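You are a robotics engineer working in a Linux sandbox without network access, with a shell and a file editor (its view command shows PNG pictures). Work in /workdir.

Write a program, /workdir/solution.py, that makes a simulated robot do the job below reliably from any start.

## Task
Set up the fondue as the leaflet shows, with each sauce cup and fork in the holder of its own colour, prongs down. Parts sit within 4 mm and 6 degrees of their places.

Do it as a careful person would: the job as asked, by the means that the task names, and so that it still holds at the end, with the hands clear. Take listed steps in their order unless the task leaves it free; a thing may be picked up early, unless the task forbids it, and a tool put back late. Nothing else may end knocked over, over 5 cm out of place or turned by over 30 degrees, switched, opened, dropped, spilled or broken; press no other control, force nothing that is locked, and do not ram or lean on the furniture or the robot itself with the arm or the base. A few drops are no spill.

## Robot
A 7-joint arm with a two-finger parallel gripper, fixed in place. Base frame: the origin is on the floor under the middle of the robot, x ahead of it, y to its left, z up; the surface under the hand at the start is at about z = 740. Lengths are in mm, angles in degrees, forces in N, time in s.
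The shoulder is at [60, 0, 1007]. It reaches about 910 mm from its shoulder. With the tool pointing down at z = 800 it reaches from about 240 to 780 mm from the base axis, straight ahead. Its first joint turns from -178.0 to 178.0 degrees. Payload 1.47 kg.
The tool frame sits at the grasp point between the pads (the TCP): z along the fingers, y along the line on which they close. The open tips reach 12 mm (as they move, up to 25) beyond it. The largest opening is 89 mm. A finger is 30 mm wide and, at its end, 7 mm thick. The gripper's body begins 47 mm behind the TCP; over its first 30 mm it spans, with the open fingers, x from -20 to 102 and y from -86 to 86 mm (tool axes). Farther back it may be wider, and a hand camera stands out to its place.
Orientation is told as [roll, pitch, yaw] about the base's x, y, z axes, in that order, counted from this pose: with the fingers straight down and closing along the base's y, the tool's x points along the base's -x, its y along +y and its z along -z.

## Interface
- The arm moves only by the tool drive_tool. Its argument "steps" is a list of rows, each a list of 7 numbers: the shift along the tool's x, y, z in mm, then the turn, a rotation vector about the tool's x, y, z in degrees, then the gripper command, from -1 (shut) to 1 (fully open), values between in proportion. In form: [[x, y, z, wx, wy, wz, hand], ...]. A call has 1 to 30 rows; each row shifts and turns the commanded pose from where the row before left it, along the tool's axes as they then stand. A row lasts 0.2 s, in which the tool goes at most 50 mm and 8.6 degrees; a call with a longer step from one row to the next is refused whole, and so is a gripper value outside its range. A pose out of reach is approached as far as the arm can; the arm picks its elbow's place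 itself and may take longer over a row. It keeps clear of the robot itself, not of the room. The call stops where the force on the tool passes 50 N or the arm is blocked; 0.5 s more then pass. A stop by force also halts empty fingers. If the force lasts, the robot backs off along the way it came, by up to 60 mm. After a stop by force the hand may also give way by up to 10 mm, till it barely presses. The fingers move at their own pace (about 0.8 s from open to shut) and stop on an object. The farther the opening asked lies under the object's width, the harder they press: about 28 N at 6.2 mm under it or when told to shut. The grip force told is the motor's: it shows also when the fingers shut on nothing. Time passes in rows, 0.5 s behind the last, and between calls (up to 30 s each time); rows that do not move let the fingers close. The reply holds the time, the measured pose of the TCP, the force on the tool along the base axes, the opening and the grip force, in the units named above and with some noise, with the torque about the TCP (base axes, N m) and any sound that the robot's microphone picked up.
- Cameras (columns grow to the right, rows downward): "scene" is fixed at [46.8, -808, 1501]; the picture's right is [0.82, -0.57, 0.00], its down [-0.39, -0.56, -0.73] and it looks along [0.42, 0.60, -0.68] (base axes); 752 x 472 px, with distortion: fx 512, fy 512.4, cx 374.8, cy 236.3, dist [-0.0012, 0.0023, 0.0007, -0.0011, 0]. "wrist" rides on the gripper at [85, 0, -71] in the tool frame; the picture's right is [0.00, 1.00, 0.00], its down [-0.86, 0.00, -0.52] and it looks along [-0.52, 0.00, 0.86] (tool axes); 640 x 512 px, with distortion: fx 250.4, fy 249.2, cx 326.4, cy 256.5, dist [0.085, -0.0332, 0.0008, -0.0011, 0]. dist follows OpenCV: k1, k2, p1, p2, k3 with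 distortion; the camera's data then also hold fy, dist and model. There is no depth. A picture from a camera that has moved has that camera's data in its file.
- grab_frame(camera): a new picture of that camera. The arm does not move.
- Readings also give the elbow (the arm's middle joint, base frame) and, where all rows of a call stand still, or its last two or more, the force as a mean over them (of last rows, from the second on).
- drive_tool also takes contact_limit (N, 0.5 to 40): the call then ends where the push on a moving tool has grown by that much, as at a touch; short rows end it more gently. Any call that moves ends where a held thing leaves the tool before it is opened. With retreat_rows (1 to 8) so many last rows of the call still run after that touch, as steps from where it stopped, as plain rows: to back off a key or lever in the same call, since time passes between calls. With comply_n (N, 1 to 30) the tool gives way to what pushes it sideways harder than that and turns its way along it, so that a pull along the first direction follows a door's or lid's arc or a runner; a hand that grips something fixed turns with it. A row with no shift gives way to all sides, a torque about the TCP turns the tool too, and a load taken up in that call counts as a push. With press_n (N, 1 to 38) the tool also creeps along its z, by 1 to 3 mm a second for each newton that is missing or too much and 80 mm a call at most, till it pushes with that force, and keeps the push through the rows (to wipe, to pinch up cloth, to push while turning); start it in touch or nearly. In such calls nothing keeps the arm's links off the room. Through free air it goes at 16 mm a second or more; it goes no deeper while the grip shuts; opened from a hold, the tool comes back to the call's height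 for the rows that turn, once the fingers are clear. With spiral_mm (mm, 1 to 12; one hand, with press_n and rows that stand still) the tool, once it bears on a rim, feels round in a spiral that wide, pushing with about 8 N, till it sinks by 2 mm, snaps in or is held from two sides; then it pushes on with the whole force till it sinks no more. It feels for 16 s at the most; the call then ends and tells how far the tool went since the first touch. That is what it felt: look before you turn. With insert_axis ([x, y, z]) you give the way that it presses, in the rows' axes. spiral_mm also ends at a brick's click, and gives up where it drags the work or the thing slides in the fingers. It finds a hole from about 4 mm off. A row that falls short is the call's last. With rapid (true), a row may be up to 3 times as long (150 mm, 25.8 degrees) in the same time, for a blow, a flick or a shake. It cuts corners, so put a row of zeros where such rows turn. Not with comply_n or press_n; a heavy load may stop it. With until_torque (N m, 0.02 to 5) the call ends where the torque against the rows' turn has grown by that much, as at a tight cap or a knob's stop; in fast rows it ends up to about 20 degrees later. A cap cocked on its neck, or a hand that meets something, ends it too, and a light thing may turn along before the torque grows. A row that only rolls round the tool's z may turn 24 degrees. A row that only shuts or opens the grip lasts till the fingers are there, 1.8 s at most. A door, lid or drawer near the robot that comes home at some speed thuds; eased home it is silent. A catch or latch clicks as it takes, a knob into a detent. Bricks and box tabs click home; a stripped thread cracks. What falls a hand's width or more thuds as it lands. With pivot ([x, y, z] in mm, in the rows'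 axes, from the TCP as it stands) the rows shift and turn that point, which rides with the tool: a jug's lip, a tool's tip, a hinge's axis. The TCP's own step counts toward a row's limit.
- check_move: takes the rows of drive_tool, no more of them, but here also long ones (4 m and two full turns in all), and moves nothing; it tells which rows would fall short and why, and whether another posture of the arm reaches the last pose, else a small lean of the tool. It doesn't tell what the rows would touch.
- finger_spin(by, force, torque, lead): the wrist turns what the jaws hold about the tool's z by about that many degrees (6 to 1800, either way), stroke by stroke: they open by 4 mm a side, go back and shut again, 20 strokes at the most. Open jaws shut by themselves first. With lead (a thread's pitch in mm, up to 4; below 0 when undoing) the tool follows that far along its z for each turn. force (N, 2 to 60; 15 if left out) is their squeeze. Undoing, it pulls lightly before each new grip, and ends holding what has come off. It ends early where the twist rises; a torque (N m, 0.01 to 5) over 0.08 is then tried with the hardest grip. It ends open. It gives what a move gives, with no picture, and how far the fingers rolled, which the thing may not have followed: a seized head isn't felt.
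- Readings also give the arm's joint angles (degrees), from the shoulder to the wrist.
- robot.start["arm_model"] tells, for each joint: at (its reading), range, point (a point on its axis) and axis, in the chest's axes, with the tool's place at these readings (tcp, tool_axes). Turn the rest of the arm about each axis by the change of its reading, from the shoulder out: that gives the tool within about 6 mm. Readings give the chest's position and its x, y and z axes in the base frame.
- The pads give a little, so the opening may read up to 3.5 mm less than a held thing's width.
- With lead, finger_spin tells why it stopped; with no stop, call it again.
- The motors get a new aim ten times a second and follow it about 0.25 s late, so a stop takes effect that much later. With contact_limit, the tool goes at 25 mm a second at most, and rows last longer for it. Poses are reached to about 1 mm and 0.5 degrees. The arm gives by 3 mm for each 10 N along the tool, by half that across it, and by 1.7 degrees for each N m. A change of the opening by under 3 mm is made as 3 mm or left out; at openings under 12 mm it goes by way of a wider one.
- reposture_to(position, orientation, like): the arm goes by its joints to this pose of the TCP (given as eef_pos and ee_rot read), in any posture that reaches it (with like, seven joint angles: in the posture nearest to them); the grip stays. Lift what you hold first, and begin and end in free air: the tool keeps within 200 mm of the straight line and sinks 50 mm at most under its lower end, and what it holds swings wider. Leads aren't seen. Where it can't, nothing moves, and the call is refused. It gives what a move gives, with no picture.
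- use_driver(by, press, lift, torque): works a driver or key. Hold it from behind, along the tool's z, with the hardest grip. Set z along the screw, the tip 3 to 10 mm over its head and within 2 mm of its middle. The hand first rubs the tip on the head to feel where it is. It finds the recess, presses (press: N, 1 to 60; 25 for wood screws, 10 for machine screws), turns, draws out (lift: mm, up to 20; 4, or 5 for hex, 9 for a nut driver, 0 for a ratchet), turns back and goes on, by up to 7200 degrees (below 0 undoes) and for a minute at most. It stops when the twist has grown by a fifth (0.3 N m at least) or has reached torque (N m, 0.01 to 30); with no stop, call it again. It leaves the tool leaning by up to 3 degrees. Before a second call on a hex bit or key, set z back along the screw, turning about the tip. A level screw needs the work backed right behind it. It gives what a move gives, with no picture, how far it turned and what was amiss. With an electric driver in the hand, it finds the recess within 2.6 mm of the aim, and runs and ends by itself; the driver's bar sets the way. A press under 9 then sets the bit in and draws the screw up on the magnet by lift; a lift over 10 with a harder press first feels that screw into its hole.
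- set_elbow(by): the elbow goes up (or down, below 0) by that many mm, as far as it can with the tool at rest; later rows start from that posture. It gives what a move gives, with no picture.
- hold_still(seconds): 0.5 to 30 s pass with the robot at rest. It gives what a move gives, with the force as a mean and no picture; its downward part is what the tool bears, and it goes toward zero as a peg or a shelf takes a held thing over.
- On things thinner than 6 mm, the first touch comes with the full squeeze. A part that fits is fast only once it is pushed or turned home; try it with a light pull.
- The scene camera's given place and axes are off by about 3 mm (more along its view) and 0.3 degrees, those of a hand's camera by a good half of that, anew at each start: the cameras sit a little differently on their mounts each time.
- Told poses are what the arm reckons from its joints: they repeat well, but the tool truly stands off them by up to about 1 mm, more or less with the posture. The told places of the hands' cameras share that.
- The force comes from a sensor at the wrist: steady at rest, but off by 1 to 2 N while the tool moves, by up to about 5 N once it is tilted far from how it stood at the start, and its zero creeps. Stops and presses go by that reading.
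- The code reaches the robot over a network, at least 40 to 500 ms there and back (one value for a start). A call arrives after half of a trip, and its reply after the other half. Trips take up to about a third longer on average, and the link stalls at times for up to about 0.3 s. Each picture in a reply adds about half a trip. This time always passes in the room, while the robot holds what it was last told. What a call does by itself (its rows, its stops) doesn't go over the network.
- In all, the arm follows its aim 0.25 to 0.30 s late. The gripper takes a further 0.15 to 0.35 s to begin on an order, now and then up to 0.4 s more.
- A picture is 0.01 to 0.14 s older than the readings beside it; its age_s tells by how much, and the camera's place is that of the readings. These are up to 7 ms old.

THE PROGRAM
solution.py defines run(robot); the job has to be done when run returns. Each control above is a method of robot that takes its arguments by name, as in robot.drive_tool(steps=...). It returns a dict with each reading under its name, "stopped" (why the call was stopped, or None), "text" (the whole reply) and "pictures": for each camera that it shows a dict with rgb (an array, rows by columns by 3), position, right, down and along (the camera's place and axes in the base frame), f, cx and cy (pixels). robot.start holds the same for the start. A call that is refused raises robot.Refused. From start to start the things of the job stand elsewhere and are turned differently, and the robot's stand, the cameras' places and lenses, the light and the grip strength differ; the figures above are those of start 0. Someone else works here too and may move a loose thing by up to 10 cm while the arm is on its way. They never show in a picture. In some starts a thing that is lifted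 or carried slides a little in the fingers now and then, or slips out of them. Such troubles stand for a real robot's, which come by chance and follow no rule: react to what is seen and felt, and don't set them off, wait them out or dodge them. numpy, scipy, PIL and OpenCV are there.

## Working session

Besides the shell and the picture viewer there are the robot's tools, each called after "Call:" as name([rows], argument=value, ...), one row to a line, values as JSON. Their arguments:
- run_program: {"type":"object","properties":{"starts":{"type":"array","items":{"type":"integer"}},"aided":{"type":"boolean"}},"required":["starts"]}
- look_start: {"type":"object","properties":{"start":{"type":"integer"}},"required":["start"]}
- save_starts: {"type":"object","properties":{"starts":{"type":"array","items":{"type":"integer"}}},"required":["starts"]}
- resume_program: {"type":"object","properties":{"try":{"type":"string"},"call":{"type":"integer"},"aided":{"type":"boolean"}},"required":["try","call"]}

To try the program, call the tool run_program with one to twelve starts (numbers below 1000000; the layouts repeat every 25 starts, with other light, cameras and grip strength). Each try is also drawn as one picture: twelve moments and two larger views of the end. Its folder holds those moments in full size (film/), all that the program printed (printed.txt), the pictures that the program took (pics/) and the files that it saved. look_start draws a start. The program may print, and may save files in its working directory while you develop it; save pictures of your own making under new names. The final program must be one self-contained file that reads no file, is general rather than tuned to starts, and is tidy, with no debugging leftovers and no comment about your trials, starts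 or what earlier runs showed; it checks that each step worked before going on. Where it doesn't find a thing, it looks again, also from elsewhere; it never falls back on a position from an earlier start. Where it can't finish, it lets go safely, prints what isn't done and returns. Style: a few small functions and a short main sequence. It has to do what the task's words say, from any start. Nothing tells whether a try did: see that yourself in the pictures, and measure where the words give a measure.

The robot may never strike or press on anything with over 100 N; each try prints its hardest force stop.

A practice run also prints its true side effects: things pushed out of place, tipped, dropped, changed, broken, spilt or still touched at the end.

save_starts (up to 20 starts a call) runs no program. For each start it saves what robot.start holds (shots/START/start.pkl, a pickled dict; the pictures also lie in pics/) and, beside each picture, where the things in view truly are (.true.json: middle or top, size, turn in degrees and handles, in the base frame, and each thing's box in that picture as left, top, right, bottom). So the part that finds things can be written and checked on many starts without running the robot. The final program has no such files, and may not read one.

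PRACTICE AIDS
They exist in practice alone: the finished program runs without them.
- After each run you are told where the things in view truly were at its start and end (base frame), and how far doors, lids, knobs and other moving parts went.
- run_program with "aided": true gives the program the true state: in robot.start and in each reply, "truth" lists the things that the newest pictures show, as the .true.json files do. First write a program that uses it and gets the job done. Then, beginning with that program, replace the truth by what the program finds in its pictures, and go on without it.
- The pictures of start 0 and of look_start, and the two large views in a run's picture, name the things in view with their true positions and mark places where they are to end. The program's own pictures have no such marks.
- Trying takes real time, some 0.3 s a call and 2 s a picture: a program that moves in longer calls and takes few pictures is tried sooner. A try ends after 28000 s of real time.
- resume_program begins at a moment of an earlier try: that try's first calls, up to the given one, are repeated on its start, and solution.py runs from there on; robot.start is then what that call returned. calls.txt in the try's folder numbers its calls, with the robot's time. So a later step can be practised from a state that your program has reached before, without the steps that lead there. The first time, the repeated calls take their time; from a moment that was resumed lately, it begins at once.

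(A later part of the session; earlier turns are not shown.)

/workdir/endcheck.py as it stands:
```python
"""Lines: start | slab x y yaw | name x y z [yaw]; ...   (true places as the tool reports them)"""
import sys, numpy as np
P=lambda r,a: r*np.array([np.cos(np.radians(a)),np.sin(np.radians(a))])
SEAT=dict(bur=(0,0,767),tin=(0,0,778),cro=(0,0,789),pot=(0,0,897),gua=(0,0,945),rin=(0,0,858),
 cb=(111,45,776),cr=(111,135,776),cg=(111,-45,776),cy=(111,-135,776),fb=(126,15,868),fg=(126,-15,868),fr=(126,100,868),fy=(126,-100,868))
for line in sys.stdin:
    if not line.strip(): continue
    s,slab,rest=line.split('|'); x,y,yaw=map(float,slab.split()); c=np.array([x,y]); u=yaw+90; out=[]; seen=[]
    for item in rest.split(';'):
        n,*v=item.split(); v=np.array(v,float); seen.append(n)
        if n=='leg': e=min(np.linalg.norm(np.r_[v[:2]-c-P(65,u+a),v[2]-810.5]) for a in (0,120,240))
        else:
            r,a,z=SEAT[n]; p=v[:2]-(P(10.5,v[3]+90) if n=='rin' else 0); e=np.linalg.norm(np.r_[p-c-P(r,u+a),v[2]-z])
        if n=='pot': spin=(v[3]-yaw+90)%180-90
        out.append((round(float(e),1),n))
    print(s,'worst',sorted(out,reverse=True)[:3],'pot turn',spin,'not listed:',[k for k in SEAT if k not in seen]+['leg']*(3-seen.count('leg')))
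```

Call:
run_program(starts=[650,653,656,659,663,666,668,670,672,674])

```text
start 650: the program ran to its end; ended at 960 s after 534 calls; force stops 0; side effects: none; picture: runs/067_start650/film.png
truly, at the start (base frame, mm): soapstone fondue slab middle [506.0, -44.0, 784.0], turned -91.0 degrees; burner cup middle [651.0, 153.0, 749.0], turned 85.0 degrees; fuel tin middle [689.0, 240.0, 756.0], turned -118.0 degrees; burner crown middle [604.0, 240.0, 748.0], turned 52.0 degrees; iron leg middle [671.0, -278.0, 798.0], turned -91.0 degrees; iron leg middle [671.0, -328.0, 798.0], turned -91.0 degrees; iron leg middle [670.0, -378.0, 798.0], turned -91.0 degrees; pot ring middle [315.0, 415.0, 748.0], turned 12.0 degrees; fondue pot middle [414.0, 222.0, 777.0], turned 9.0 degrees; splash guard middle [633.0, 452.0, 756.0], turned -34.0 degrees; green sauce cup middle [366.0, -238.0, 758.0], turned -87.0 degrees; red sauce cup middle [336.0, -362.0, 758.0], turned 55.0 degrees; blue sauce cup middle [487.0, -566.0, 758.0], turned 166.0 degrees; yellow sauce cup middle [382.0, -539.0, 758.0], turned 25.0 degrees; blue fondue fork middle [447.0, -367.0, 762.0], turned 1.0 degrees; yellow fondue fork middle [489.0, -366.0, 762.0], turned 1.0 degrees
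truly, at the end (base frame, mm): soapstone fondue slab middle [507.0, -44.0, 784.0], turned -91.0 degrees; burner cup middle [507.0, -44.0, 767.0], turned 47.0 degrees; fuel tin middle [506.0, -44.0, 778.0], turned -138.0 degrees; burner crown middle [506.0, -44.0, 789.0], turned 28.0 degrees; iron leg middle [474.0, -100.0, 811.0], turned -83.0 degrees; iron leg middle [572.0, -46.0, 810.0], turned -8.0 degrees; iron leg middle [475.0, 13.0, 810.0], turned -68.0 degrees; pot ring middle [502.0, -35.0, 857.0], turned 29.0 degrees; fondue pot middle [507.0, -44.0, 896.0], turned -92.0 degrees; splash guard middle [507.0, -44.0, 944.0], turned -78.0 degrees; green sauce cup middle [583.0, -125.0, 776.0], turned -45.0 degrees; red sauce cup middle [430.0, 36.0, 776.0], turned 110.0 degrees; blue sauce cup middle [587.0, 32.0, 776.0], turned -161.0 degrees; yellow sauce cup middle [427.0, -121.0, 776.0], turned 65.0 degrees; blue fondue fork middle [629.0, -15.0, 868.0], turned -78.0 degrees; yellow fondue fork middle [483.0, -169.0, 868.0], turned 73.0 degrees
The fondue is set up.

start 653: the program ran to its end; ended at 1098 s after 571 calls; force stops 0; side effects: none; picture: runs/067_start653/film.png
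truly, at the start (base frame, mm): soapstone fondue slab middle [480.0, 0.0, 784.0], turned -90.0 degrees; burner cup middle [634.0, 196.0, 749.0], turned -88.0 degrees; fuel tin middle [681.0, 305.0, 756.0], turned 71.0 degrees; burner crown middle [513.0, 263.0, 748.0], turned -100.0 degrees; iron leg middle [647.0, -208.0, 798.0], turned -104.0 degrees; iron leg middle [635.0, -256.0, 798.0], turned -104.0 degrees; iron leg middle [623.0, -305.0, 798.0], turned -104.0 degrees; pot ring middle [327.0, 445.0, 748.0], turned 161.0 degrees; fondue pot middle [371.0, 265.0, 777.0], turned 0.0 degrees; splash guard middle [556.0, 384.0, 756.0], turned 79.0 degrees; green sauce cup middle [323.0, -194.0, 758.0], turned -93.0 degrees; red sauce cup middle [325.0, -402.0, 758.0], turned -62.0 degrees; blue sauce cup middle [419.0, -485.0, 758.0], turned 86.0 degrees; yellow sauce cup middle [319.0, -500.0, 758.0], turned -116.0 degrees; blue fondue fork middle [421.0, -284.0, 762.0], turned -6.0 degrees; yellow fondue fork middle [463.0, -289.0, 762.0], turned -6.0 degrees
truly, at the end (base frame, mm): soapstone fondue slab middle [480.0, 0.0, 784.0], turned -90.0 degrees; burner cup middle [480.0, 1.0, 767.0], turned -102.0 degrees; burner crown middle [480.0, 1.0, 789.0], turned -66.0 degrees; iron leg middle [447.0, 57.0, 810.0], turned -12.0 degrees; iron leg middle [447.0, -56.0, 811.0], turned -79.0 degrees; pot ring middle [474.0, -8.0, 858.0], turned 150.0 degrees; fondue pot middle [479.0, 1.0, 897.0], turned 89.0 degrees; splash guard middle [479.0, 1.0, 945.0], turned 37.0 degrees; green sauce cup middle [559.0, -78.0, 776.0], turned -43.0 degrees; red sauce cup middle [401.0, 79.0, 776.0], turned -1.0 degrees; blue sauce cup middle [558.0, 79.0, 776.0], turned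 118.0 degrees; yellow sauce cup middle [401.0, -78.0, 776.0], turned -82.0 degrees; blue fondue fork middle [602.0, 33.0, 868.0], turned -76.0 degrees; yellow fondue fork middle [457.0, -124.0, 868.0], turned 55.0 degrees; red fondue fork middle [459.0, 125.0, 868.0], turned -30.0 degrees; green fondue fork middle [601.0, -32.0, 868.0], turned 75.0 degrees
yellow sauce cup: the yellow sauce cup is not in the fingers
iron leg: the iron leg is not in the fingers
The fondue is set up.

start 656: the program ran to its end; ended at 938 s after 543 calls; force stops 0; side effects: none; picture: runs/067_start656/film.png
truly, at the start (base frame, mm): soapstone fondue slab middle [500.0, -96.0, 784.0], turned -93.0 degrees; burner cup middle [614.0, 120.0, 749.0], turned -89.0 degrees; fuel tin middle [736.0, 140.0, 756.0], turned 105.0 degrees; burner crown middle [532.0, 110.0, 748.0], turned -79.0 degrees; iron leg middle [640.0, -318.0, 798.0], turned -89.0 degrees; iron leg middle [641.0, -368.0, 798.0], turned -89.0 degrees; iron leg middle [642.0, -418.0, 798.0], turned -89.0 degrees; pot ring middle [397.0, 361.0, 748.0], turned 51.0 degrees; fondue pot middle [390.0, 160.0, 777.0], turned -1.0 degrees; splash guard middle [727.0, 321.0, 756.0], turned -124.0 degrees; green sauce cup middle [342.0, -472.0, 758.0], turned -163.0 degrees; red sauce cup middle [330.0, -388.0, 758.0], turned -105.0 degrees; blue sauce cup middle [483.0, -596.0, 758.0], turned -120.0 degrees; yellow sauce cup middle [367.0, -643.0, 758.0], turned -83.0 degrees; blue fondue fork middle [429.0, -430.0, 762.0], turned 14.0 degrees; yellow fondue fork middle [470.0, -420.0, 762.0], turned 14.0 degrees
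truly, at the end (base frame, mm): soapstone fondue slab middle [500.0, -96.0, 784.0], turned -93.0 degrees; burner cup middle [499.0, -96.0, 767.0], turned -98.0 degrees; burner crown middle [499.0, -96.0, 789.0], turned -27.0 degrees; iron leg middle [470.0, -38.0, 811.0], turned -17.0 degrees; iron leg middle [464.0, -151.0, 810.0], turned -70.0 degrees; pot ring middle [495.0, -87.0, 858.0], turned 27.0 degrees; fondue pot middle [498.0, -95.0, 897.0], turned -93.0 degrees; splash guard middle [498.0, -96.0, 945.0], turned -164.0 degrees; green sauce cup middle [574.0, -178.0, 776.0], turned -77.0 degrees; red sauce cup middle [424.0, -15.0, 776.0], turned -62.0 degrees; blue sauce cup middle [581.0, -21.0, 776.0], turned -84.0 degrees; yellow sauce cup middle [417.0, -171.0, 776.0], turned -39.0 degrees; blue fondue fork middle [622.0, -69.0, 868.0], turned -77.0 degrees; yellow fondue fork middle [473.0, -219.0, 868.0], turned 54.0 degrees; red fondue fork middle [483.0, 28.0, 868.0], turned -63.0 degrees; green fondue fork middle [620.0, -135.0, 868.0], turned 55.0 degrees
green sauce cup: the green sauce cup is not in the fingers
The fondue is set up.

start 659: the program ran to its end; ended at 1217 s after 621 calls; force stops 0; side effects: none; picture: runs/067_start659/film.png
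truly, at the start (base frame, mm): soapstone fondue slab middle [480.0, 0.0, 784.0], turned -90.0 degrees; burner cup middle [597.0, 206.0, 749.0], turned -77.0 degrees; fuel tin middle [699.0, 337.0, 756.0], turned -95.0 degrees; burner crown middle [576.0, 300.0, 748.0], turned 78.0 degrees; iron leg middle [662.0, -239.0, 798.0], turned -108.0 degrees; iron leg middle [646.0, -286.0, 798.0], turned -108.0 degrees; iron leg middle [631.0, -334.0, 798.0], turned -108.0 degrees; pot ring middle [401.0, 477.0, 748.0], turned -21.0 degrees; fondue pot middle [375.0, 256.0, 777.0], turned 3.0 degrees; splash guard middle [578.0, 429.0, 756.0], turned -103.0 degrees; green sauce cup middle [349.0, -222.0, 758.0], turned -98.0 degrees; red sauce cup middle [342.0, -321.0, 758.0], turned 155.0 degrees; blue sauce cup middle [443.0, -478.0, 758.0], turned -53.0 degrees; yellow sauce cup middle [326.0, -462.0, 758.0], turned -43.0 degrees; blue fondue fork middle [419.0, -304.0, 762.0], turned -5.0 degrees; yellow fondue fork middle [461.0, -307.0, 762.0], turned -5.0 degrees
truly, at the end (base frame, mm): soapstone fondue slab middle [480.0, 0.0, 784.0], turned -90.0 degrees; burner cup middle [479.0, 0.0, 767.0], turned 132.0 degrees; fuel tin middle [479.0, 0.0, 778.0], turned -121.0 degrees; burner crown middle [480.0, -1.0, 789.0], turned 45.0 degrees; iron leg middle [545.0, 1.0, 811.0], turned -17.0 degrees; iron leg middle [447.0, -56.0, 810.0], turned -82.0 degrees; iron leg middle [447.0, 57.0, 810.0], turned -17.0 degrees; pot ring middle [490.0, 0.0, 858.0], turned -90.0 degrees; fondue pot middle [481.0, 1.0, 896.0], turned 90.0 degrees; splash guard middle [481.0, 0.0, 944.0], turned -148.0 degrees; green sauce cup middle [559.0, -79.0, 776.0], turned -70.0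 degrees; red sauce cup middle [402.0, 78.0, 776.0], turned -156.0 degrees; blue sauce cup middle [559.0, 79.0, 776.0], turned -17.0 degrees; yellow sauce cup middle [401.0, -79.0, 776.0], turned -10.0 degrees; blue fondue fork middle [601.0, 33.0, 868.0], turned -74.0 degrees; yellow fondue fork middle [457.0, -123.0, 868.0], turned 56.0 degrees
burner crown: stopped in row 7: the held thing left the tool; the commanded pose is now the measured one
The fondue is set up.

start 663: the program ran to its end; ended at 1327 s after 801 calls; force stops 0; side effects: none; picture: runs/067_start663/film.png
truly, at the start (base frame, mm): soapstone fondue slab middle [480.0, -50.0, 784.0], turned -90.0 degrees; burner cup middle [692.0, 96.0, 749.0], turned -91.0 degrees; fuel tin middle [580.0, 158.0, 756.0], turned 82.0 degrees; burner crown middle [684.0, 215.0, 748.0], turned 75.0 degrees; iron leg middle [671.0, -310.0, 798.0], turned -105.0 degrees; iron leg middle [657.0, -359.0, 798.0], turned -105.0 degrees; iron leg middle [644.0, -407.0, 798.0], turned -105.0 degrees; pot ring middle [381.0, 411.0, 748.0], turned 152.0 degrees; fondue pot middle [400.0, 231.0, 777.0], turned -6.0 degrees; splash guard middle [574.0, 415.0, 756.0], turned -62.0 degrees; green sauce cup middle [344.0, -248.0, 758.0], turned -98.0 degrees; red sauce cup middle [342.0, -332.0, 758.0], turned -86.0 degrees; blue sauce cup middle [353.0, -415.0, 758.0], turned -74.0 degrees; yellow sauce cup middle [449.0, -581.0, 758.0], turned -139.0 degrees; blue fondue fork middle [444.0, -379.0, 762.0], turned -10.0 degrees; yellow fondue fork middle [486.0, -386.0, 762.0], turned -10.0 degrees
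truly, at the end (base frame, mm): soapstone fondue slab middle [480.0, -50.0, 784.0], turned -90.0 degrees; burner cup middle [480.0, -49.0, 767.0], turned -104.0 degrees; iron leg middle [545.0, -50.0, 810.0], turned -8.0 degrees; iron leg middle [448.0, 6.0, 811.0], turned -20.0 degrees; iron leg middle [448.0, -107.0, 811.0], turned -84.0 degrees; pot ring middle [475.0, -59.0, 858.0], turned 150.0 degrees; fondue pot middle [481.0, -50.0, 897.0], turned -91.0 degrees; splash guard middle [482.0, -50.0, 945.0], turned -96.0 degrees; green sauce cup middle [558.0, -128.0, 776.0], turned -42.0 degrees; red sauce cup middle [402.0, 28.0, 776.0], turned -25.0 degrees; blue sauce cup middle [559.0, 29.0, 776.0], turned -31.0 degrees; yellow sauce cup middle [402.0, -128.0, 776.0], turned -108.0 degrees; blue fondue fork middle [602.0, -17.0, 868.0], turned -76.0 degrees; yellow fondue fork middle [459.0, -175.0, 868.0], turned 71.0 degrees; red fondue fork middle [459.0, 75.0, 868.0], turned -45.0 degrees; green fondue fork middle [600.0, -82.0, 868.0], turned 77.0 degrees
The fondue is set up.

start 666: the program ran to its end; ended at 1447 s after 891 calls; force stops 0; side effects: none; picture: runs/067_start666/film.png
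truly, at the start (base frame, mm): soapstone fondue slab middle [489.0, -68.0, 784.0], turned -89.0 degrees; burner cup middle [698.0, 271.0, 749.0], turned 180.0 degrees; fuel tin middle [675.0, 174.0, 756.0], turned -75.0 degrees; burner crown middle [599.0, 195.0, 748.0], turned -99.0 degrees; iron leg middle [671.0, -284.0, 798.0], turned -98.0 degrees; iron leg middle [664.0, -334.0, 798.0], turned -98.0 degrees; iron leg middle [657.0, -383.0, 798.0], turned -98.0 degrees; pot ring middle [415.0, 420.0, 748.0], turned 3.0 degrees; fondue pot middle [405.0, 182.0, 777.0], turned 2.0 degrees; splash guard middle [613.0, 419.0, 756.0], turned -24.0 degrees; green sauce cup middle [318.0, -289.0, 758.0], turned -13.0 degrees; red sauce cup middle [337.0, -412.0, 758.0], turned -61.0 degrees; blue sauce cup middle [491.0, -565.0, 758.0], turned -60.0 degrees; yellow sauce cup middle [347.0, -553.0, 758.0], turned 26.0 degrees; blue fondue fork middle [423.0, -349.0, 762.0], turned -1.0 degrees; yellow fondue fork middle [465.0, -350.0, 762.0], turned -1.0 degrees
truly, at the end (base frame, mm): soapstone fondue slab middle [489.0, -68.0, 784.0], turned -89.0 degrees; burner cup middle [489.0, -67.0, 767.0], turned 145.0 degrees; iron leg middle [456.0, -125.0, 811.0], turned -98.0 degrees; iron leg middle [553.0, -68.0, 811.0], turned -34.0 degrees; pot ring middle [482.0, -60.0, 857.0], turned 30.0 degrees; fondue pot middle [489.0, -68.0, 896.0], turned -91.0 degrees; splash guard middle [488.0, -68.0, 944.0], turned -73.0 degrees; green sauce cup middle [569.0, -144.0, 776.0], turned 53.0 degrees; red sauce cup middle [409.0, 10.0, 776.0], turned -3.0 degrees; yellow sauce cup middle [412.0, -147.0, 776.0], turned 74.0 degrees; blue fondue fork middle [611.0,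 -32.0, 868.0], turned -76.0 degrees; yellow fondue fork middle [470.0, -191.0, 868.0], turned 79.0 degrees; red fondue fork middle [465.0, 57.0, 868.0], turned -28.0 degrees; green fondue fork middle [612.0, -98.0, 868.0], turned 75.0 degrees; fork rest middle [486.0, -355.0, 751.0], turned -91.0 degrees
burner cup: the burner cup does not go into its seat
The fondue is set up.

start 668: the program ran to its end; ended at 991 s after 543 calls; force stops 0; side effects: none; picture: runs/067_start668/film.png
truly, at the start (base frame, mm): soapstone fondue slab middle [478.0, -97.0, 784.0], turned -91.0 degrees; burner cup middle [625.0, 115.0, 749.0], turned 136.0 degrees; fuel tin middle [708.0, 207.0, 756.0], turned -112.0 degrees; burner crown middle [534.0, 136.0, 748.0], turned -88.0 degrees; iron leg middle [666.0, -302.0, 798.0], turned -85.0 degrees; iron leg middle [671.0, -352.0, 798.0], turned -85.0 degrees; iron leg middle [675.0, -402.0, 798.0], turned -85.0 degrees; pot ring middle [400.0, 390.0, 748.0], turned -52.0 degrees; fondue pot middle [394.0, 181.0, 777.0], turned 170.0 degrees; splash guard middle [576.0, 339.0, 756.0], turned -93.0 degrees; green sauce cup middle [341.0, -291.0, 758.0], turned -101.0 degrees; red sauce cup middle [339.0, -376.0, 758.0], turned -118.0 degrees; blue sauce cup middle [304.0, -516.0, 758.0], turned -80.0 degrees; yellow sauce cup middle [368.0, -613.0, 758.0], turned -121.0 degrees; blue fondue fork middle [444.0, -430.0, 762.0], turned 6.0 degrees; yellow fondue fork middle [486.0, -426.0, 762.0], turned 6.0 degrees
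truly, at the end (base frame, mm): soapstone fondue slab middle [478.0, -97.0, 784.0], turned -91.0 degrees; burner cup middle [479.0, -97.0, 767.0], turned 119.0 degrees; burner crown middle [479.0, -97.0, 789.0], turned -119.0 degrees; iron leg middle [444.0, -153.0, 810.0], turned -73.0 degrees; iron leg middle [446.0, -41.0, 811.0], turned -60.0 degrees; pot ring middle [488.0, -98.0, 858.0], turned -91.0 degrees; fondue pot middle [478.0, -99.0, 897.0], turned 89.0 degrees; splash guard middle [477.0, -98.0, 945.0], turned -138.0 degrees; green sauce cup middle [554.0, -177.0, 776.0], turned -46.0 degrees; red sauce cup middle [401.0, -17.0, 776.0], turned -55.0 degrees; blue sauce cup middle [558.0, -20.0, 776.0], turned -32.0 degrees; yellow sauce cup middle [398.0, -174.0, 776.0], turned -151.0 degrees; blue fondue fork middle [600.0, -66.0, 868.0], turned -79.0 degrees; yellow fondue fork middle [453.0, -220.0, 868.0], turned 59.0 degrees; red fondue fork middle [457.0, 27.0, 868.0], turned -46.0 degrees; green fondue fork middle [597.0, -131.0, 868.0], turned 76.0 degrees
yellow sauce cup: stopped in row 8: the held thing left the tool; the commanded pose is now the measured one
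splash guard: stopped in row 7: the held thing left the tool; the commanded pose is now the measured one
The fondue is set up.

start 670: the program ran to its end; ended at 1097 s after 663 calls; force stops 0; side effects: none; picture: runs/067_start670/film.png
truly, at the start (base frame, mm): soapstone fondue slab middle [494.0, 62.0, 784.0], turned -91.0 degrees; burner cup middle [624.0, 263.0, 749.0], turned -73.0 degrees; fuel tin middle [594.0, 381.0, 756.0], turned -178.0 degrees; burner crown middle [534.0, 294.0, 748.0], turned 138.0 degrees; iron leg middle [639.0, -167.0, 798.0], turned -80.0 degrees; iron leg middle [648.0, -216.0, 798.0], turned -80.0 degrees; iron leg middle [656.0, -265.0, 798.0], turned -80.0 degrees; pot ring middle [462.0, 519.0, 748.0], turned 49.0 degrees; fondue pot middle [384.0, 328.0, 777.0], turned 8.0 degrees; splash guard middle [722.0, 501.0, 756.0], turned -133.0 degrees; green sauce cup middle [329.0, -180.0, 758.0], turned -72.0 degrees; red sauce cup middle [328.0, -279.0, 758.0], turned 54.0 degrees; blue sauce cup middle [367.0, -489.0, 758.0], turned -118.0 degrees; yellow sauce cup middle [488.0, -441.0, 758.0], turned 180.0 degrees; blue fondue fork middle [447.0, -230.0, 762.0], turned -6.0 degrees; yellow fondue fork middle [489.0, -235.0, 762.0], turned -6.0 degrees
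truly, at the end (base frame, mm): soapstone fondue slab middle [494.0, 62.0, 784.0], turned -91.0 degrees; burner cup middle [494.0, 62.0, 767.0], turned -102.0 degrees; burner crown middle [494.0, 63.0, 789.0], turned 128.0 degrees; iron leg middle [463.0, 119.0, 810.0], turned -9.0 degrees; iron leg middle [461.0, 6.0, 810.0], turned -54.0 degrees; pot ring middle [489.0, 71.0, 857.0], turned 29.0 degrees; fondue pot middle [494.0, 61.0, 896.0], turned 90.0 degrees; splash guard middle [494.0, 61.0, 944.0], turned -153.0 degrees; green sauce cup middle [571.0, -18.0, 776.0], turned -38.0 degrees; red sauce cup middle [417.0, 142.0, 776.0], turned 107.0 degrees; blue sauce cup middle [575.0, 139.0, 776.0], turned -76.0 degrees; yellow sauce cup middle [414.0, -15.0, 776.0], turned -137.0 degrees; blue fondue fork middle [617.0, 91.0, 868.0], turned -93.0 degrees; yellow fondue fork middle [469.0, -61.0, 868.0], turned 70.0 degrees; red fondue fork middle [475.0, 186.0, 868.0], turned -34.0 degrees; green fondue fork middle [617.0, 26.0, 868.0], turned 73.0 degrees
fuel tin: stopped in row 1: the held thing left the tool; the commanded pose is now the measured one
red sauce cup: stopped in row 10: the held thing left the tool; the commanded pose is now the measured one
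red sauce cup: stopped in row 8: the held thing left the tool; the commanded pose is now the measured one
The fondue is set up.

start 672: the program ran to its end; ended at 1058 s after 629 calls; force stops 0; side effects: none; picture: runs/067_start672/film.png
truly, at the start (base frame, mm): soapstone fondue slab middle [418.0, 365.0, 784.0], turned -44.0 degrees; burner cup middle [308.0, 542.0, 749.0], turned -62.0 degrees; fuel tin middle [281.0, 659.0, 756.0], turned -160.0 degrees; burner crown middle [366.0, 738.0, 748.0], turned 44.0 degrees; iron leg middle [695.0, 267.0, 798.0], turned -22.0 degrees; iron leg middle [741.0, 248.0, 798.0], turned -22.0 degrees; iron leg middle [788.0, 229.0, 798.0], turned -22.0 degrees; pot ring middle [21.0, 606.0, 748.0], turned -28.0 degrees; fondue pot middle [155.0, 455.0, 777.0], turned 41.0 degrees; splash guard middle [166.0, 771.0, 756.0], turned 101.0 degrees; green sauce cup middle [451.0, 100.0, 758.0], turned -54.0 degrees; red sauce cup middle [558.0, -5.0, 758.0], turned 113.0 degrees; blue sauce cup middle [747.0, -58.0, 758.0], turned 106.0 degrees; yellow sauce cup middle [628.0, -72.0, 758.0], turned -43.0 degrees; blue fondue fork middle [590.0, 68.0, 762.0], turned 45.0 degrees; yellow fondue fork middle [620.0, 98.0, 762.0], turned 45.0 degrees
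truly, at the end (base frame, mm): soapstone fondue slab middle [418.0, 365.0, 784.0], turned -44.0 degrees; burner cup middle [418.0, 365.0, 767.0], turned -111.0 degrees; burner crown middle [418.0, 365.0, 789.0], turned 52.0 degrees; iron leg middle [436.0, 303.0, 810.0], turned -7.0 degrees; iron leg middle [355.0, 381.0, 810.0], turned 39.0 degrees; pot ring middle [425.0, 372.0, 857.0], turned -44.0 degrees; fondue pot middle [417.0, 365.0, 896.0], turned -45.0 degrees; splash guard middle [417.0, 365.0, 944.0], turned 66.0 degrees; green sauce cup middle [529.0, 367.0, 776.0], turned -6.0 degrees; red sauce cup middle [307.0, 364.0, 776.0], turned 162.0 degrees; blue sauce cup middle [416.0, 477.0, 776.0], turned 150.0 degrees; yellow sauce cup middle [420.0, 254.0, 776.0], turned 53.0 degrees; blue fondue fork middle [478.0, 475.0, 868.0], turned -15.0 degrees; yellow fondue fork middle [491.0, 262.0, 868.0], turned 103.0 degrees; red fondue fork middle [314.0, 435.0, 868.0], turned 37.0 degrees; green fondue fork middle [526.0, 431.0, 868.0], turned 106.0 degrees
The fondue is set up.

start 674: the program ran to its end; ended at 1207 s after 600 calls; force stops 0; side effects: none; picture: runs/067_start674/film.png
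truly, at the start (base frame, mm): soapstone fondue slab middle [459.0, -75.0, 784.0], turned -90.0 degrees; burner cup middle [673.0, 112.0, 749.0], turned -110.0 degrees; fuel tin middle [650.0, 251.0, 756.0], turned -138.0 degrees; burner crown middle [567.0, 119.0, 748.0], turned -97.0 degrees; iron leg middle [660.0, -231.0, 798.0], turned -79.0 degrees; iron leg middle [670.0, -280.0, 798.0], turned -79.0 degrees; iron leg middle [679.0, -329.0, 798.0], turned -79.0 degrees; pot ring middle [375.0, 391.0, 748.0], turned -105.0 degrees; fondue pot middle [409.0, 230.0, 777.0], turned -1.0 degrees; splash guard middle [671.0, 417.0, 756.0], turned -153.0 degrees; green sauce cup middle [335.0, -281.0, 758.0], turned 118.0 degrees; red sauce cup middle [342.0, -430.0, 758.0], turned -26.0 degrees; blue sauce cup middle [546.0, -581.0, 758.0], turned 63.0 degrees; yellow sauce cup middle [355.0, -556.0, 758.0], turned -88.0 degrees; blue fondue fork middle [441.0, -363.0, 762.0], turned 2.0 degrees; yellow fondue fork middle [483.0, -362.0, 762.0], turned 2.0 degrees
truly, at the end (base frame, mm): soapstone fondue slab middle [459.0, -75.0, 784.0], turned -90.0 degrees; burner cup middle [459.0, -75.0, 767.0], turned -123.0 degrees; burner crown middle [458.0, -75.0, 789.0], turned -120.0 degrees; iron leg middle [426.0, -132.0, 810.0], turned -68.0 degrees; iron leg middle [427.0, -19.0, 810.0], turned -11.0 degrees; iron leg middle [524.0, -76.0, 810.0], turned -37.0 degrees; pot ring middle [454.0, -84.0, 857.0], turned 150.0 degrees; fondue pot middle [459.0, -74.0, 896.0], turned -87.0 degrees; splash guard middle [459.0, -74.0, 944.0], turned 157.0 degrees; green sauce cup middle [537.0, -154.0, 776.0], turned 174.0 degrees; red sauce cup middle [380.0, 4.0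, 776.0], turned 20.0 degrees; blue sauce cup middle [538.0, 3.0, 776.0], turned 106.0 degrees; yellow sauce cup middle [380.0, -153.0, 776.0], turned -51.0 degrees; blue fondue fork middle [582.0, -42.0, 868.0], turned -74.0 degrees; yellow fondue fork middle [437.0, -199.0, 868.0], turned 61.0 degrees; red fondue fork middle [436.0, 49.0, 868.0], turned -45.0 degrees
The fondue is set up.
```

```bash
cd /workdir; md5sum solution.py
python3 endcheck.py <<'EOF'
650|507 -44 -91|bur 507 -44 767;tin 506 -44 778;cro 506 -44 789;leg 474 -100 811;leg 572 -46 810;leg 475 13 810;rin 502 -35 857 29;pot 507 -44 896 -92;gua 507 -44 944;cg 583 -125 776;cr 430 36 776;cb 587 32 776;cy 427 -121 776;fb 629 -15 868;fy 483 -169 868
653|480 0 -90|bur 480 1 767;cro 480 1 789;leg 447 57 810;leg 447 -56 811;rin 474 -8 858 150;pot 479 1 897 89;gua 479 1 945;cg 559 -78 776;cr 401 79 776;cb 558 79 776;cy 401 -78 776;fb 602 33 868;fy 457 -124 868;fr 459 125 868;fg 601 -32 868
656|500 -96 -93|bur 499 -96 767;cro 499 -96 789;leg 470 -38 811;leg 464 -151 810;rin 495 -87 858 27;pot 498 -95 897 -93;gua 498 -96 945;cg 574 -178 776;cr 424 -15 776;cb 581 -21 776;cy 417 -171 776;fb 622 -69 868;fy 473 -219 868;fr 483 28 868;fg 620 -135 868
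659|480 0 -90|bur 479 0 767;tin 479 0 778;cro 480 -1 789;leg 545 1 811;leg 447 -56 810;leg 447 57 810;rin 490 0 858 -90;pot 481 1 896 90;gua 481 0 944;cg 559 -79 776;cr 402 78 776;cb 559 79 776;cy 401 -79 776;fb 601 33 868;fy 457 -123 868
663|480 -50 -90|bur 480 -49 767;leg 545 -50 810;leg 448 6 811;leg 448 -107 811;rin 475 -59 858 150;pot 481 -50 897 -91;gua 482 -50 945;cg 558 -128 776;cr 402 28 776;cb 559 29 776;cy 402 -128 776;fb 602 -17 868;fy 459 -175 868;fr 459 75 868;fg 600 -82 868
666|489 -68 -89|bur 489 -67 767;leg 456 -125 811;leg 553 -68 811;rin 482 -60 857 30;pot 489 -68 896 -91;gua 488 -68 944;cg 569 -144 776;cr 409 10 776;cy 412 -147 776;fb 611 -32 868;fy 470 -191 868;fr 465 57 868;fg 612 -98 868
668|478 -97 -91|bur 479 -97 767;cro 479 -97 789;leg 444 -153 810;leg 446 -41 811;rin 488 -98 858 -91;pot 478 -99 897 89;gua 477 -98 945;cg 554 -177 776;cr 401 -17 776;cb 558 -20 776;cy 398 -174 776;fb 600 -66 868;fy 453 -220 868;fr 457 27 868;fg 597 -131 868
670|494 62 -91|bur 494 62 767;cro 494 63 789;leg 463 119 810;leg 461 6 810;rin 489 71 857 29;pot 494 61 896 90;gua 494 61 944;cg 571 -18 776;cr 417 142 776;cb 575 139 776;cy 414 -15 776;fb 617 91 868;fy 469 -61 868;fr 475 186 868;fg 617 26 868
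672|418 365 -44|bur 418 365 767;cro 418 365 789;leg 436 303 810;leg 355 381 810;rin 425 372 857 -44;pot 417 365 896 -45;gua 417 365 944;cg 529 367 776;cr 307 364 776;cb 416 477 776;cy 420 254 776;fb 478 475 868;fy 491 262 868;fr 314 435 868;fg 526 431 868
674|459 -75 -90|bur 459 -75 767;cro 458 -75 789;leg 426 -132 810;leg 427 -19 810;leg 524 -76 810;rin 454 -84 857 150;pot 459 -74 896 -87;gua 459 -74 944;cg 537 -154 776;cr 380 4 776;cb 538 3 776;cy 380 -153 776;fb 582 -42 868;fy 437 -199 868;fr 436 49 868
EOF
cat lastpics.py; ls runs/067_start666 runs/067_start666/film; cat runs/067_start666/printed.txt; python3 lastpics.py -3 runs/067_start*
```

```text
7eaf30c9ef190c9a3fc251310839251b  solution.py
650 worst [(1.6, 'cg'), (1.5, 'fb'), (1.3, 'fy')] pot turn -1.0 not listed: ['fg', 'fr']
653 worst [(1.4, 'pot'), (1.4, 'gua'), (1.3, 'rin')] pot turn -1.0 not listed: ['tin', 'leg']
656 worst [(2.3, 'cr'), (2.2, 'pot'), (2.0, 'gua')] pot turn 0.0 not listed: ['tin', 'leg']
659 worst [(1.7, 'pot'), (1.6, 'fy'), (1.4, 'gua')] pot turn 0.0 not listed: ['fg', 'fr']
663 worst [(2.0, 'gua'), (1.8, 'fg'), (1.3, 'fy')] pot turn -1.0 not listed: ['tin', 'cro']
666 worst [(2.3, 'rin'), (1.6, 'leg'), (1.6, 'leg')] pot turn -2.0 not listed: ['tin', 'cro', 'cb', 'leg']
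668 worst [(2.2, 'fg'), (2.0, 'pot'), (1.4, 'gua')] pot turn 0.0 not listed: ['tin', 'leg']
670 worst [(2.3, 'fg'), (1.7, 'fb'), (1.4, 'pot')] pot turn 1.0 not listed: ['tin', 'leg']
672 worst [(1.5, 'fy'), (1.4, 'pot'), (1.4, 'gua')] pot turn -1.0 not listed: ['tin', 'leg']
674 worst [(1.4, 'pot'), (1.4, 'gua'), (1.4, 'fb')] pot turn 3.0 not listed: ['tin', 'fg']
import sys,glob,cv2,numpy as np
tiles=[]
for d in sys.argv[2:]:
    fs=sorted(glob.glob(f'{d}/pics/*_wrist.png'),key=lambda f:int(f.split('/')[-1].split('_')[0]))
    for k in map(int,sys.argv[1].split(',')):
        im=cv2.imread(fs[k])[20:420,120:520]; im=np.clip(im*(95/np.median(im)),0,255).astype(np.uint8)
        cv2.putText(im,d[-3:],(5,22),0,0.8,(255,255,255),2); tiles.append(im)
while len(tiles)%5: tiles.append(0*tiles[0])
cv2.imwrite('v/a.png',np.vstack([np.hstack(tiles[i:i+5]) for i in range(0,len(tiles),5)]))
runs/067_start666:
calls.txt
film
film.png
pics
printed.txt
solution.py

runs/067_start666/film:
00_0s.png
01_47s.png
02_113s.png
03_165s.png
04_228s.png
05_320s.png
06_500s.png
07_688s.png
08_905s.png
09_1058s.png
10_1242s.png
11_1447s.png
burner cup: the burner cup does not go into its seat
The fondue is set up.
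```

View /workdir/runs/067_start666/film.png

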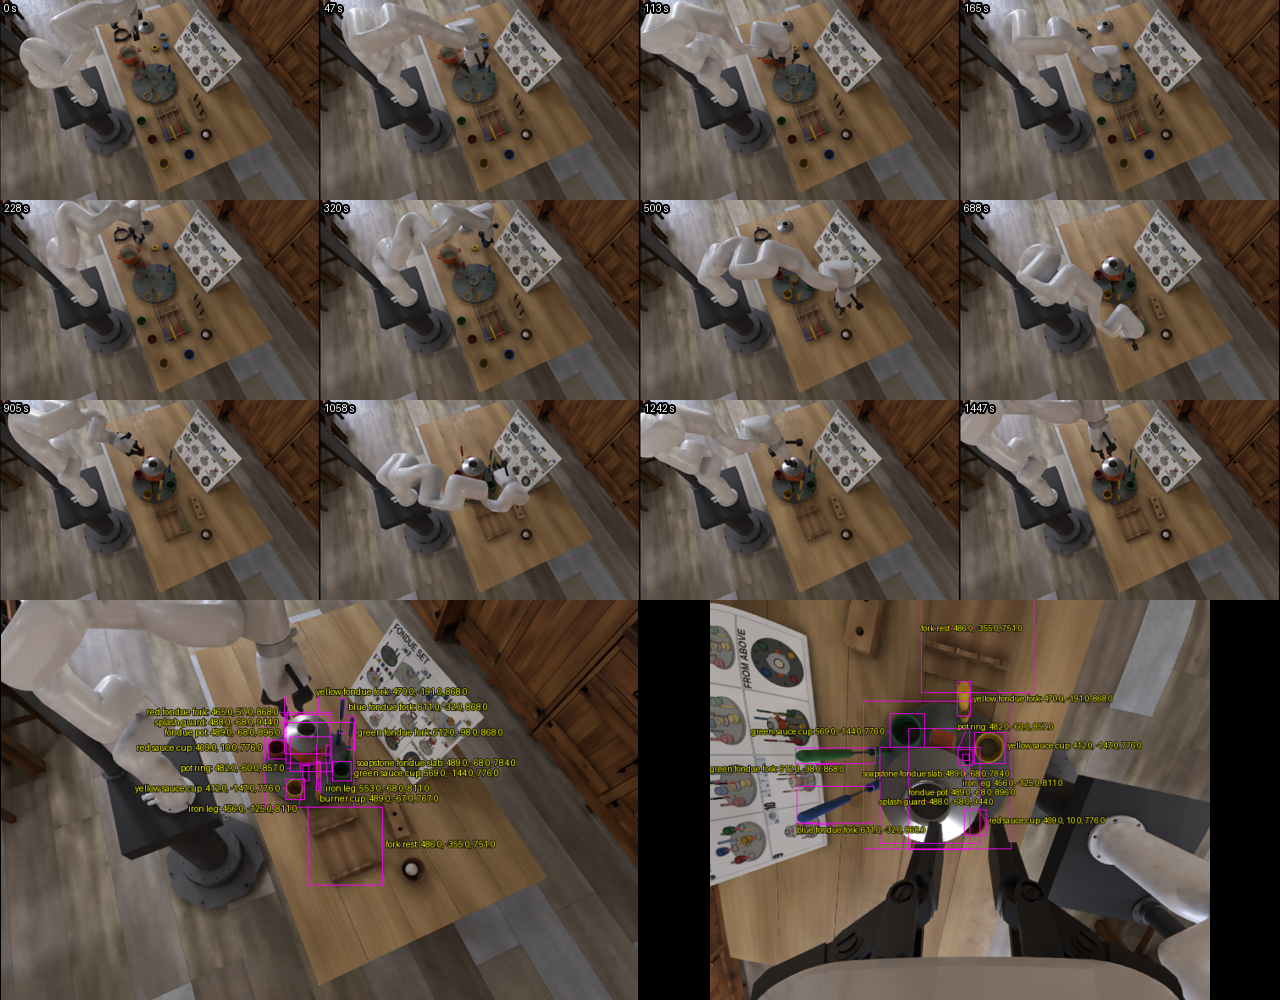

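View /workdir/v/a.png

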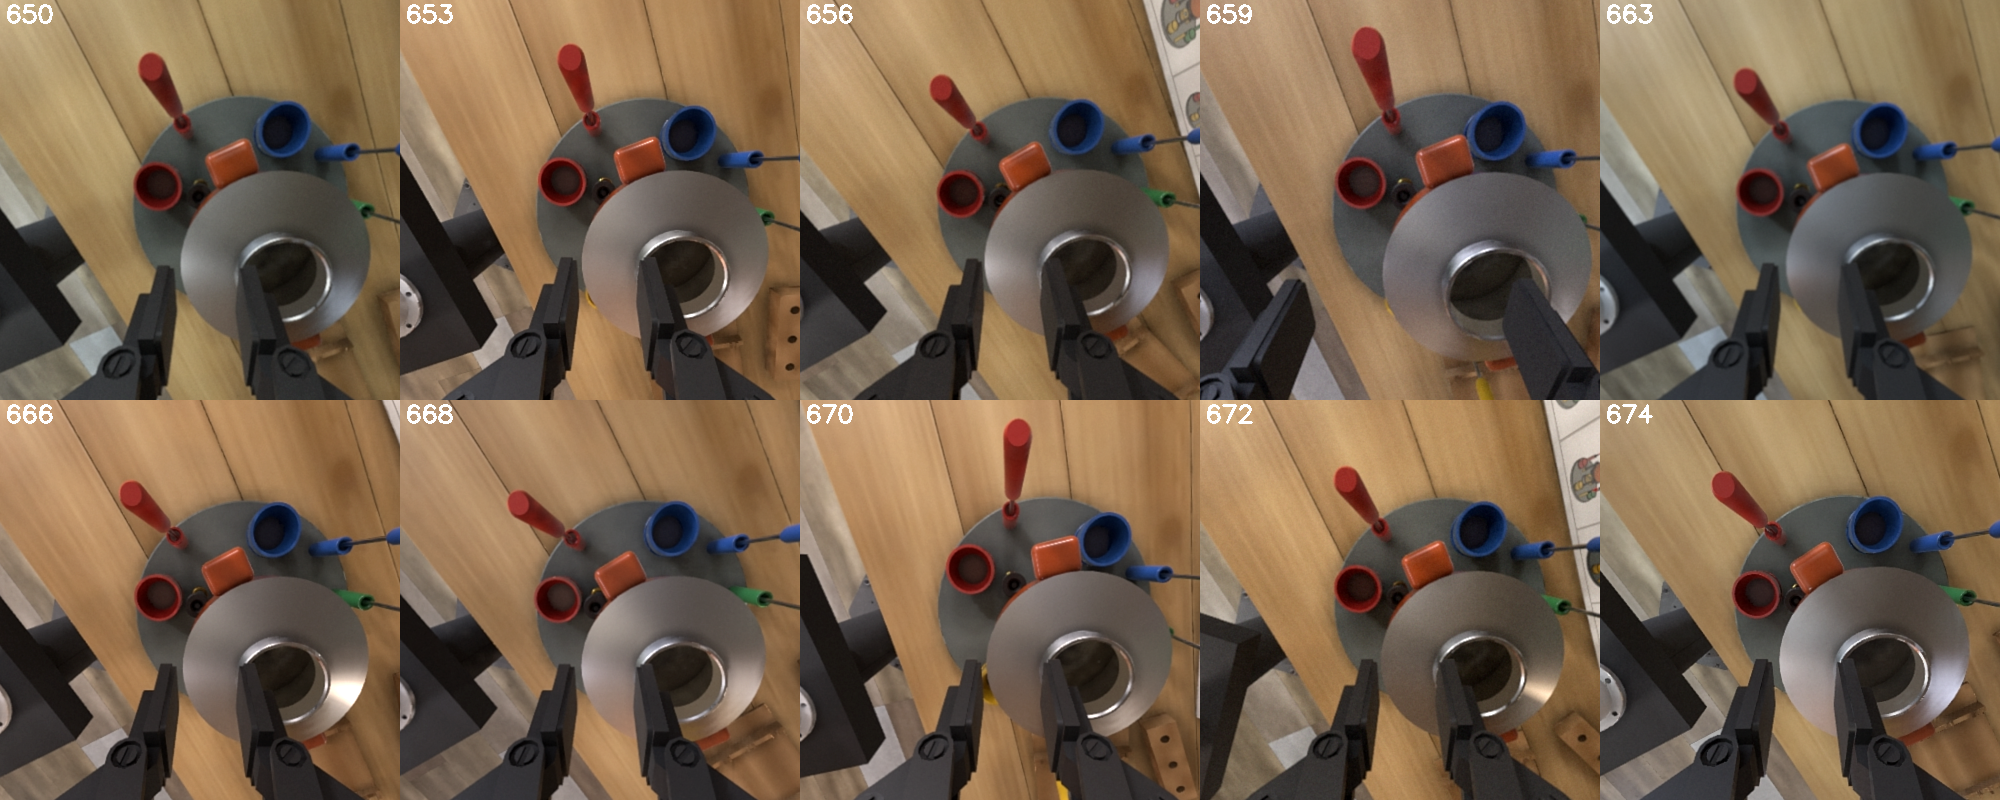

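```bash
cd /workdir && head -c 9000 runs/067_start666/calls.txt | cut -c1-150 | sed -n 15,130p; ls runs/067_start666/pics | grep png | head -50 | tr '\n' ' '
```

```text
15 38.1 s drive_tool
16 38.1 s grab_frame
17 42.5 s drive_tool
18 42.6 s grab_frame
19 46.9 s drive_tool
20 47.0 s grab_frame
21 82.2 s drive_tool
22 82.3 s grab_frame
23 84.0 s drive_tool
24 85.0 s set_elbow
25 87.8 s drive_tool
26 87.9 s grab_frame
27 89.1 s drive_tool
28 90.9 s drive_tool
29 92.8 s drive_tool
30 93.9 s drive_tool
31 94.7 s drive_tool
32 94.8 s grab_frame
33 100.5 s drive_tool
34 100.6 s grab_frame
35 101.9 s drive_tool
36 105.6 s drive_tool
37 106.8 s drive_tool
38 108.0 s drive_tool
39 108.1 s grab_frame
40 109.2 s set_elbow
41 112.7 s drive_tool
42 112.8 s grab_frame
43 116.5 s drive_tool
44 116.6 s grab_frame
45 117.7 s set_elbow
46 121.3 s drive_tool
47 121.4 s grab_frame
48 124.0 s drive_tool
49 125.5 s set_elbow
50 131.6 s drive_tool
51 131.6 s grab_frame
52 135.4 s drive_tool
53 135.4 s grab_frame
54 139.2 s drive_tool
55 139.2 s grab_frame
56 146.7 s drive_tool
57 146.7 s grab_frame
58 148.4 s drive_tool
59 151.3 s drive_tool
60 151.3 s grab_frame
61 152.3 s drive_tool
62 154.3 s drive_tool
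63 156.3 s drive_tool
64 157.3 s drive_tool
65 158.3 s drive_tool
66 158.4 s grab_frame
67 160.1 s drive_tool
68 160.2 s grab_frame
69 161.6 s drive_tool
70 165.2 s drive_tool
71 166.0 s drive_tool
72 166.1 s grab_frame
73 167.4 s drive_tool
74 169.0 s drive_tool
75 169.9 s drive_tool
76 170.7 s drive_tool
77 172.1 s drive_tool
78 172.9 s drive_tool
79 173.9 s drive_tool
80 175.6 s drive_tool
81 176.4 s drive_tool
82 176.5 s grab_frame
83 177.9 s drive_tool
84 179.2 s drive_tool
85 180.0 s drive_tool
86 180.1 s grab_frame
87 181.6 s drive_tool
88 183.3 s drive_tool
89 184.1 s drive_tool
90 185.0 s drive_tool
91 186.5 s drive_tool
92 187.3 s drive_tool
93 188.1 s drive_tool
94 189.6 s drive_tool
95 190.5 s drive_tool
96 190.5 s grab_frame
97 192.0 s drive_tool
98 193.5 s drive_tool
99 194.3 s drive_tool
100 194.4 s grab_frame
101 195.9 s drive_tool
102 197.4 s drive_tool
103 198.3 s drive_tool
104 199.1 s drive_tool
105 200.5 s drive_tool
106 201.3 s drive_tool
107 202.1 s drive_tool
108 203.7 s drive_tool
109 204.6 s drive_tool
110 204.6 s grab_frame
111 206.1 s drive_tool
112 207.6 s drive_tool
113 208.4 s drive_tool
114 208.4 s grab_frame
115 209.9 s drive_tool
116 211.4 s drive_tool
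117 212.3 s drive_tool
118 213.1 s drive_tool
119 214.7 s drive_tool
120 215.6 s drive_tool
121 216.4 s drive_tool
122 217.8 s drive_tool
123 218.6 s drive_tool
124 218.7 s grab_frame
125 220.1 s drive_tool
126 221.6 s drive_tool
127 222.4 s drive_tool
128 228.2 s drive_tool
129 229.0 s drive_tool
130 231.3 s drive_tool
000_scene.png 000_wrist.png 005_wrist.png 008_wrist.png 010_wrist.png 013_wrist.png 017_wrist.png 021_wrist.png 023_wrist.png 026_wrist.png 029_wrist.png 034_wrist.png 041_wrist.png 044_wrist.png 050_wrist.png 054_wrist.png 056_wrist.png 060_wrist.png 065_wrist.png 067_wrist.png 070_wrist.png 073_wrist.png 076_wrist.png 083_wrist.png 085_wrist.png 090_wrist.png 101_wrist.png 105_wrist.png 116_wrist.png 121_wrist.png 132_wrist.png 136_wrist.png 147_wrist.png 158_wrist.png 161_wrist.png 163_wrist.png 168_wrist.png 170_wrist.png 172_wrist.png 175_wrist.png 178_wrist.png 184_wrist.png 187_wrist.png 191_wrist.png 203_wrist.png 205_wrist.png 208_wrist.png 215_wrist.png 217_wrist.png 222_wrist.png 
```

```bash
cd /workdir && cat > /tmp/m.py <<'EOF'
import cv2,numpy as np,sys,glob
def tile(d,n,crop=(60,460,120,520)):
    im=cv2.imread(f'{d}/pics/{n:03d}_wrist.png')[crop[0]:crop[1],crop[2]:crop[3]]
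    im=np.clip(im*(95/np.median(im)),0,255).astype(np.uint8); im=cv2.resize(im,(330,330))
    cv2.putText(im,f'{d[-3:]} {n}',(5,22),0,0.7,(255,255,255),2); return im
d='runs/067_start666'
ns=sorted(int(f.split('/')[-1][:-10]) for f in glob.glob(d+'/pics/*_wrist.png'))
pick=[n for n in ns if 29<=n<=260]
print(pick)
pick=[29,34,41,44,50,73,76,83,85,90,101,147,158,170,175,184,187,191,203,205,208,215,217,222]
T=[tile(d,n) for n in pick]
cv2.imwrite('v/b.png',np.vstack([np.hstack(T[i:i+6]) for i in range(0,len(T),6)]))
EOF
python3 /tmp/m.py
```

```text
[29, 34, 41, 44, 50, 54, 56, 60, 65, 67, 70, 73, 76, 83, 85, 90, 101, 105, 116, 121, 132, 136, 147, 158, 161, 163, 168, 170, 172, 175, 178, 184, 187, 191, 203, 205, 208, 215, 217, 222, 224, 228, 234, 236, 242, 244, 247, 252, 255, 260]
```

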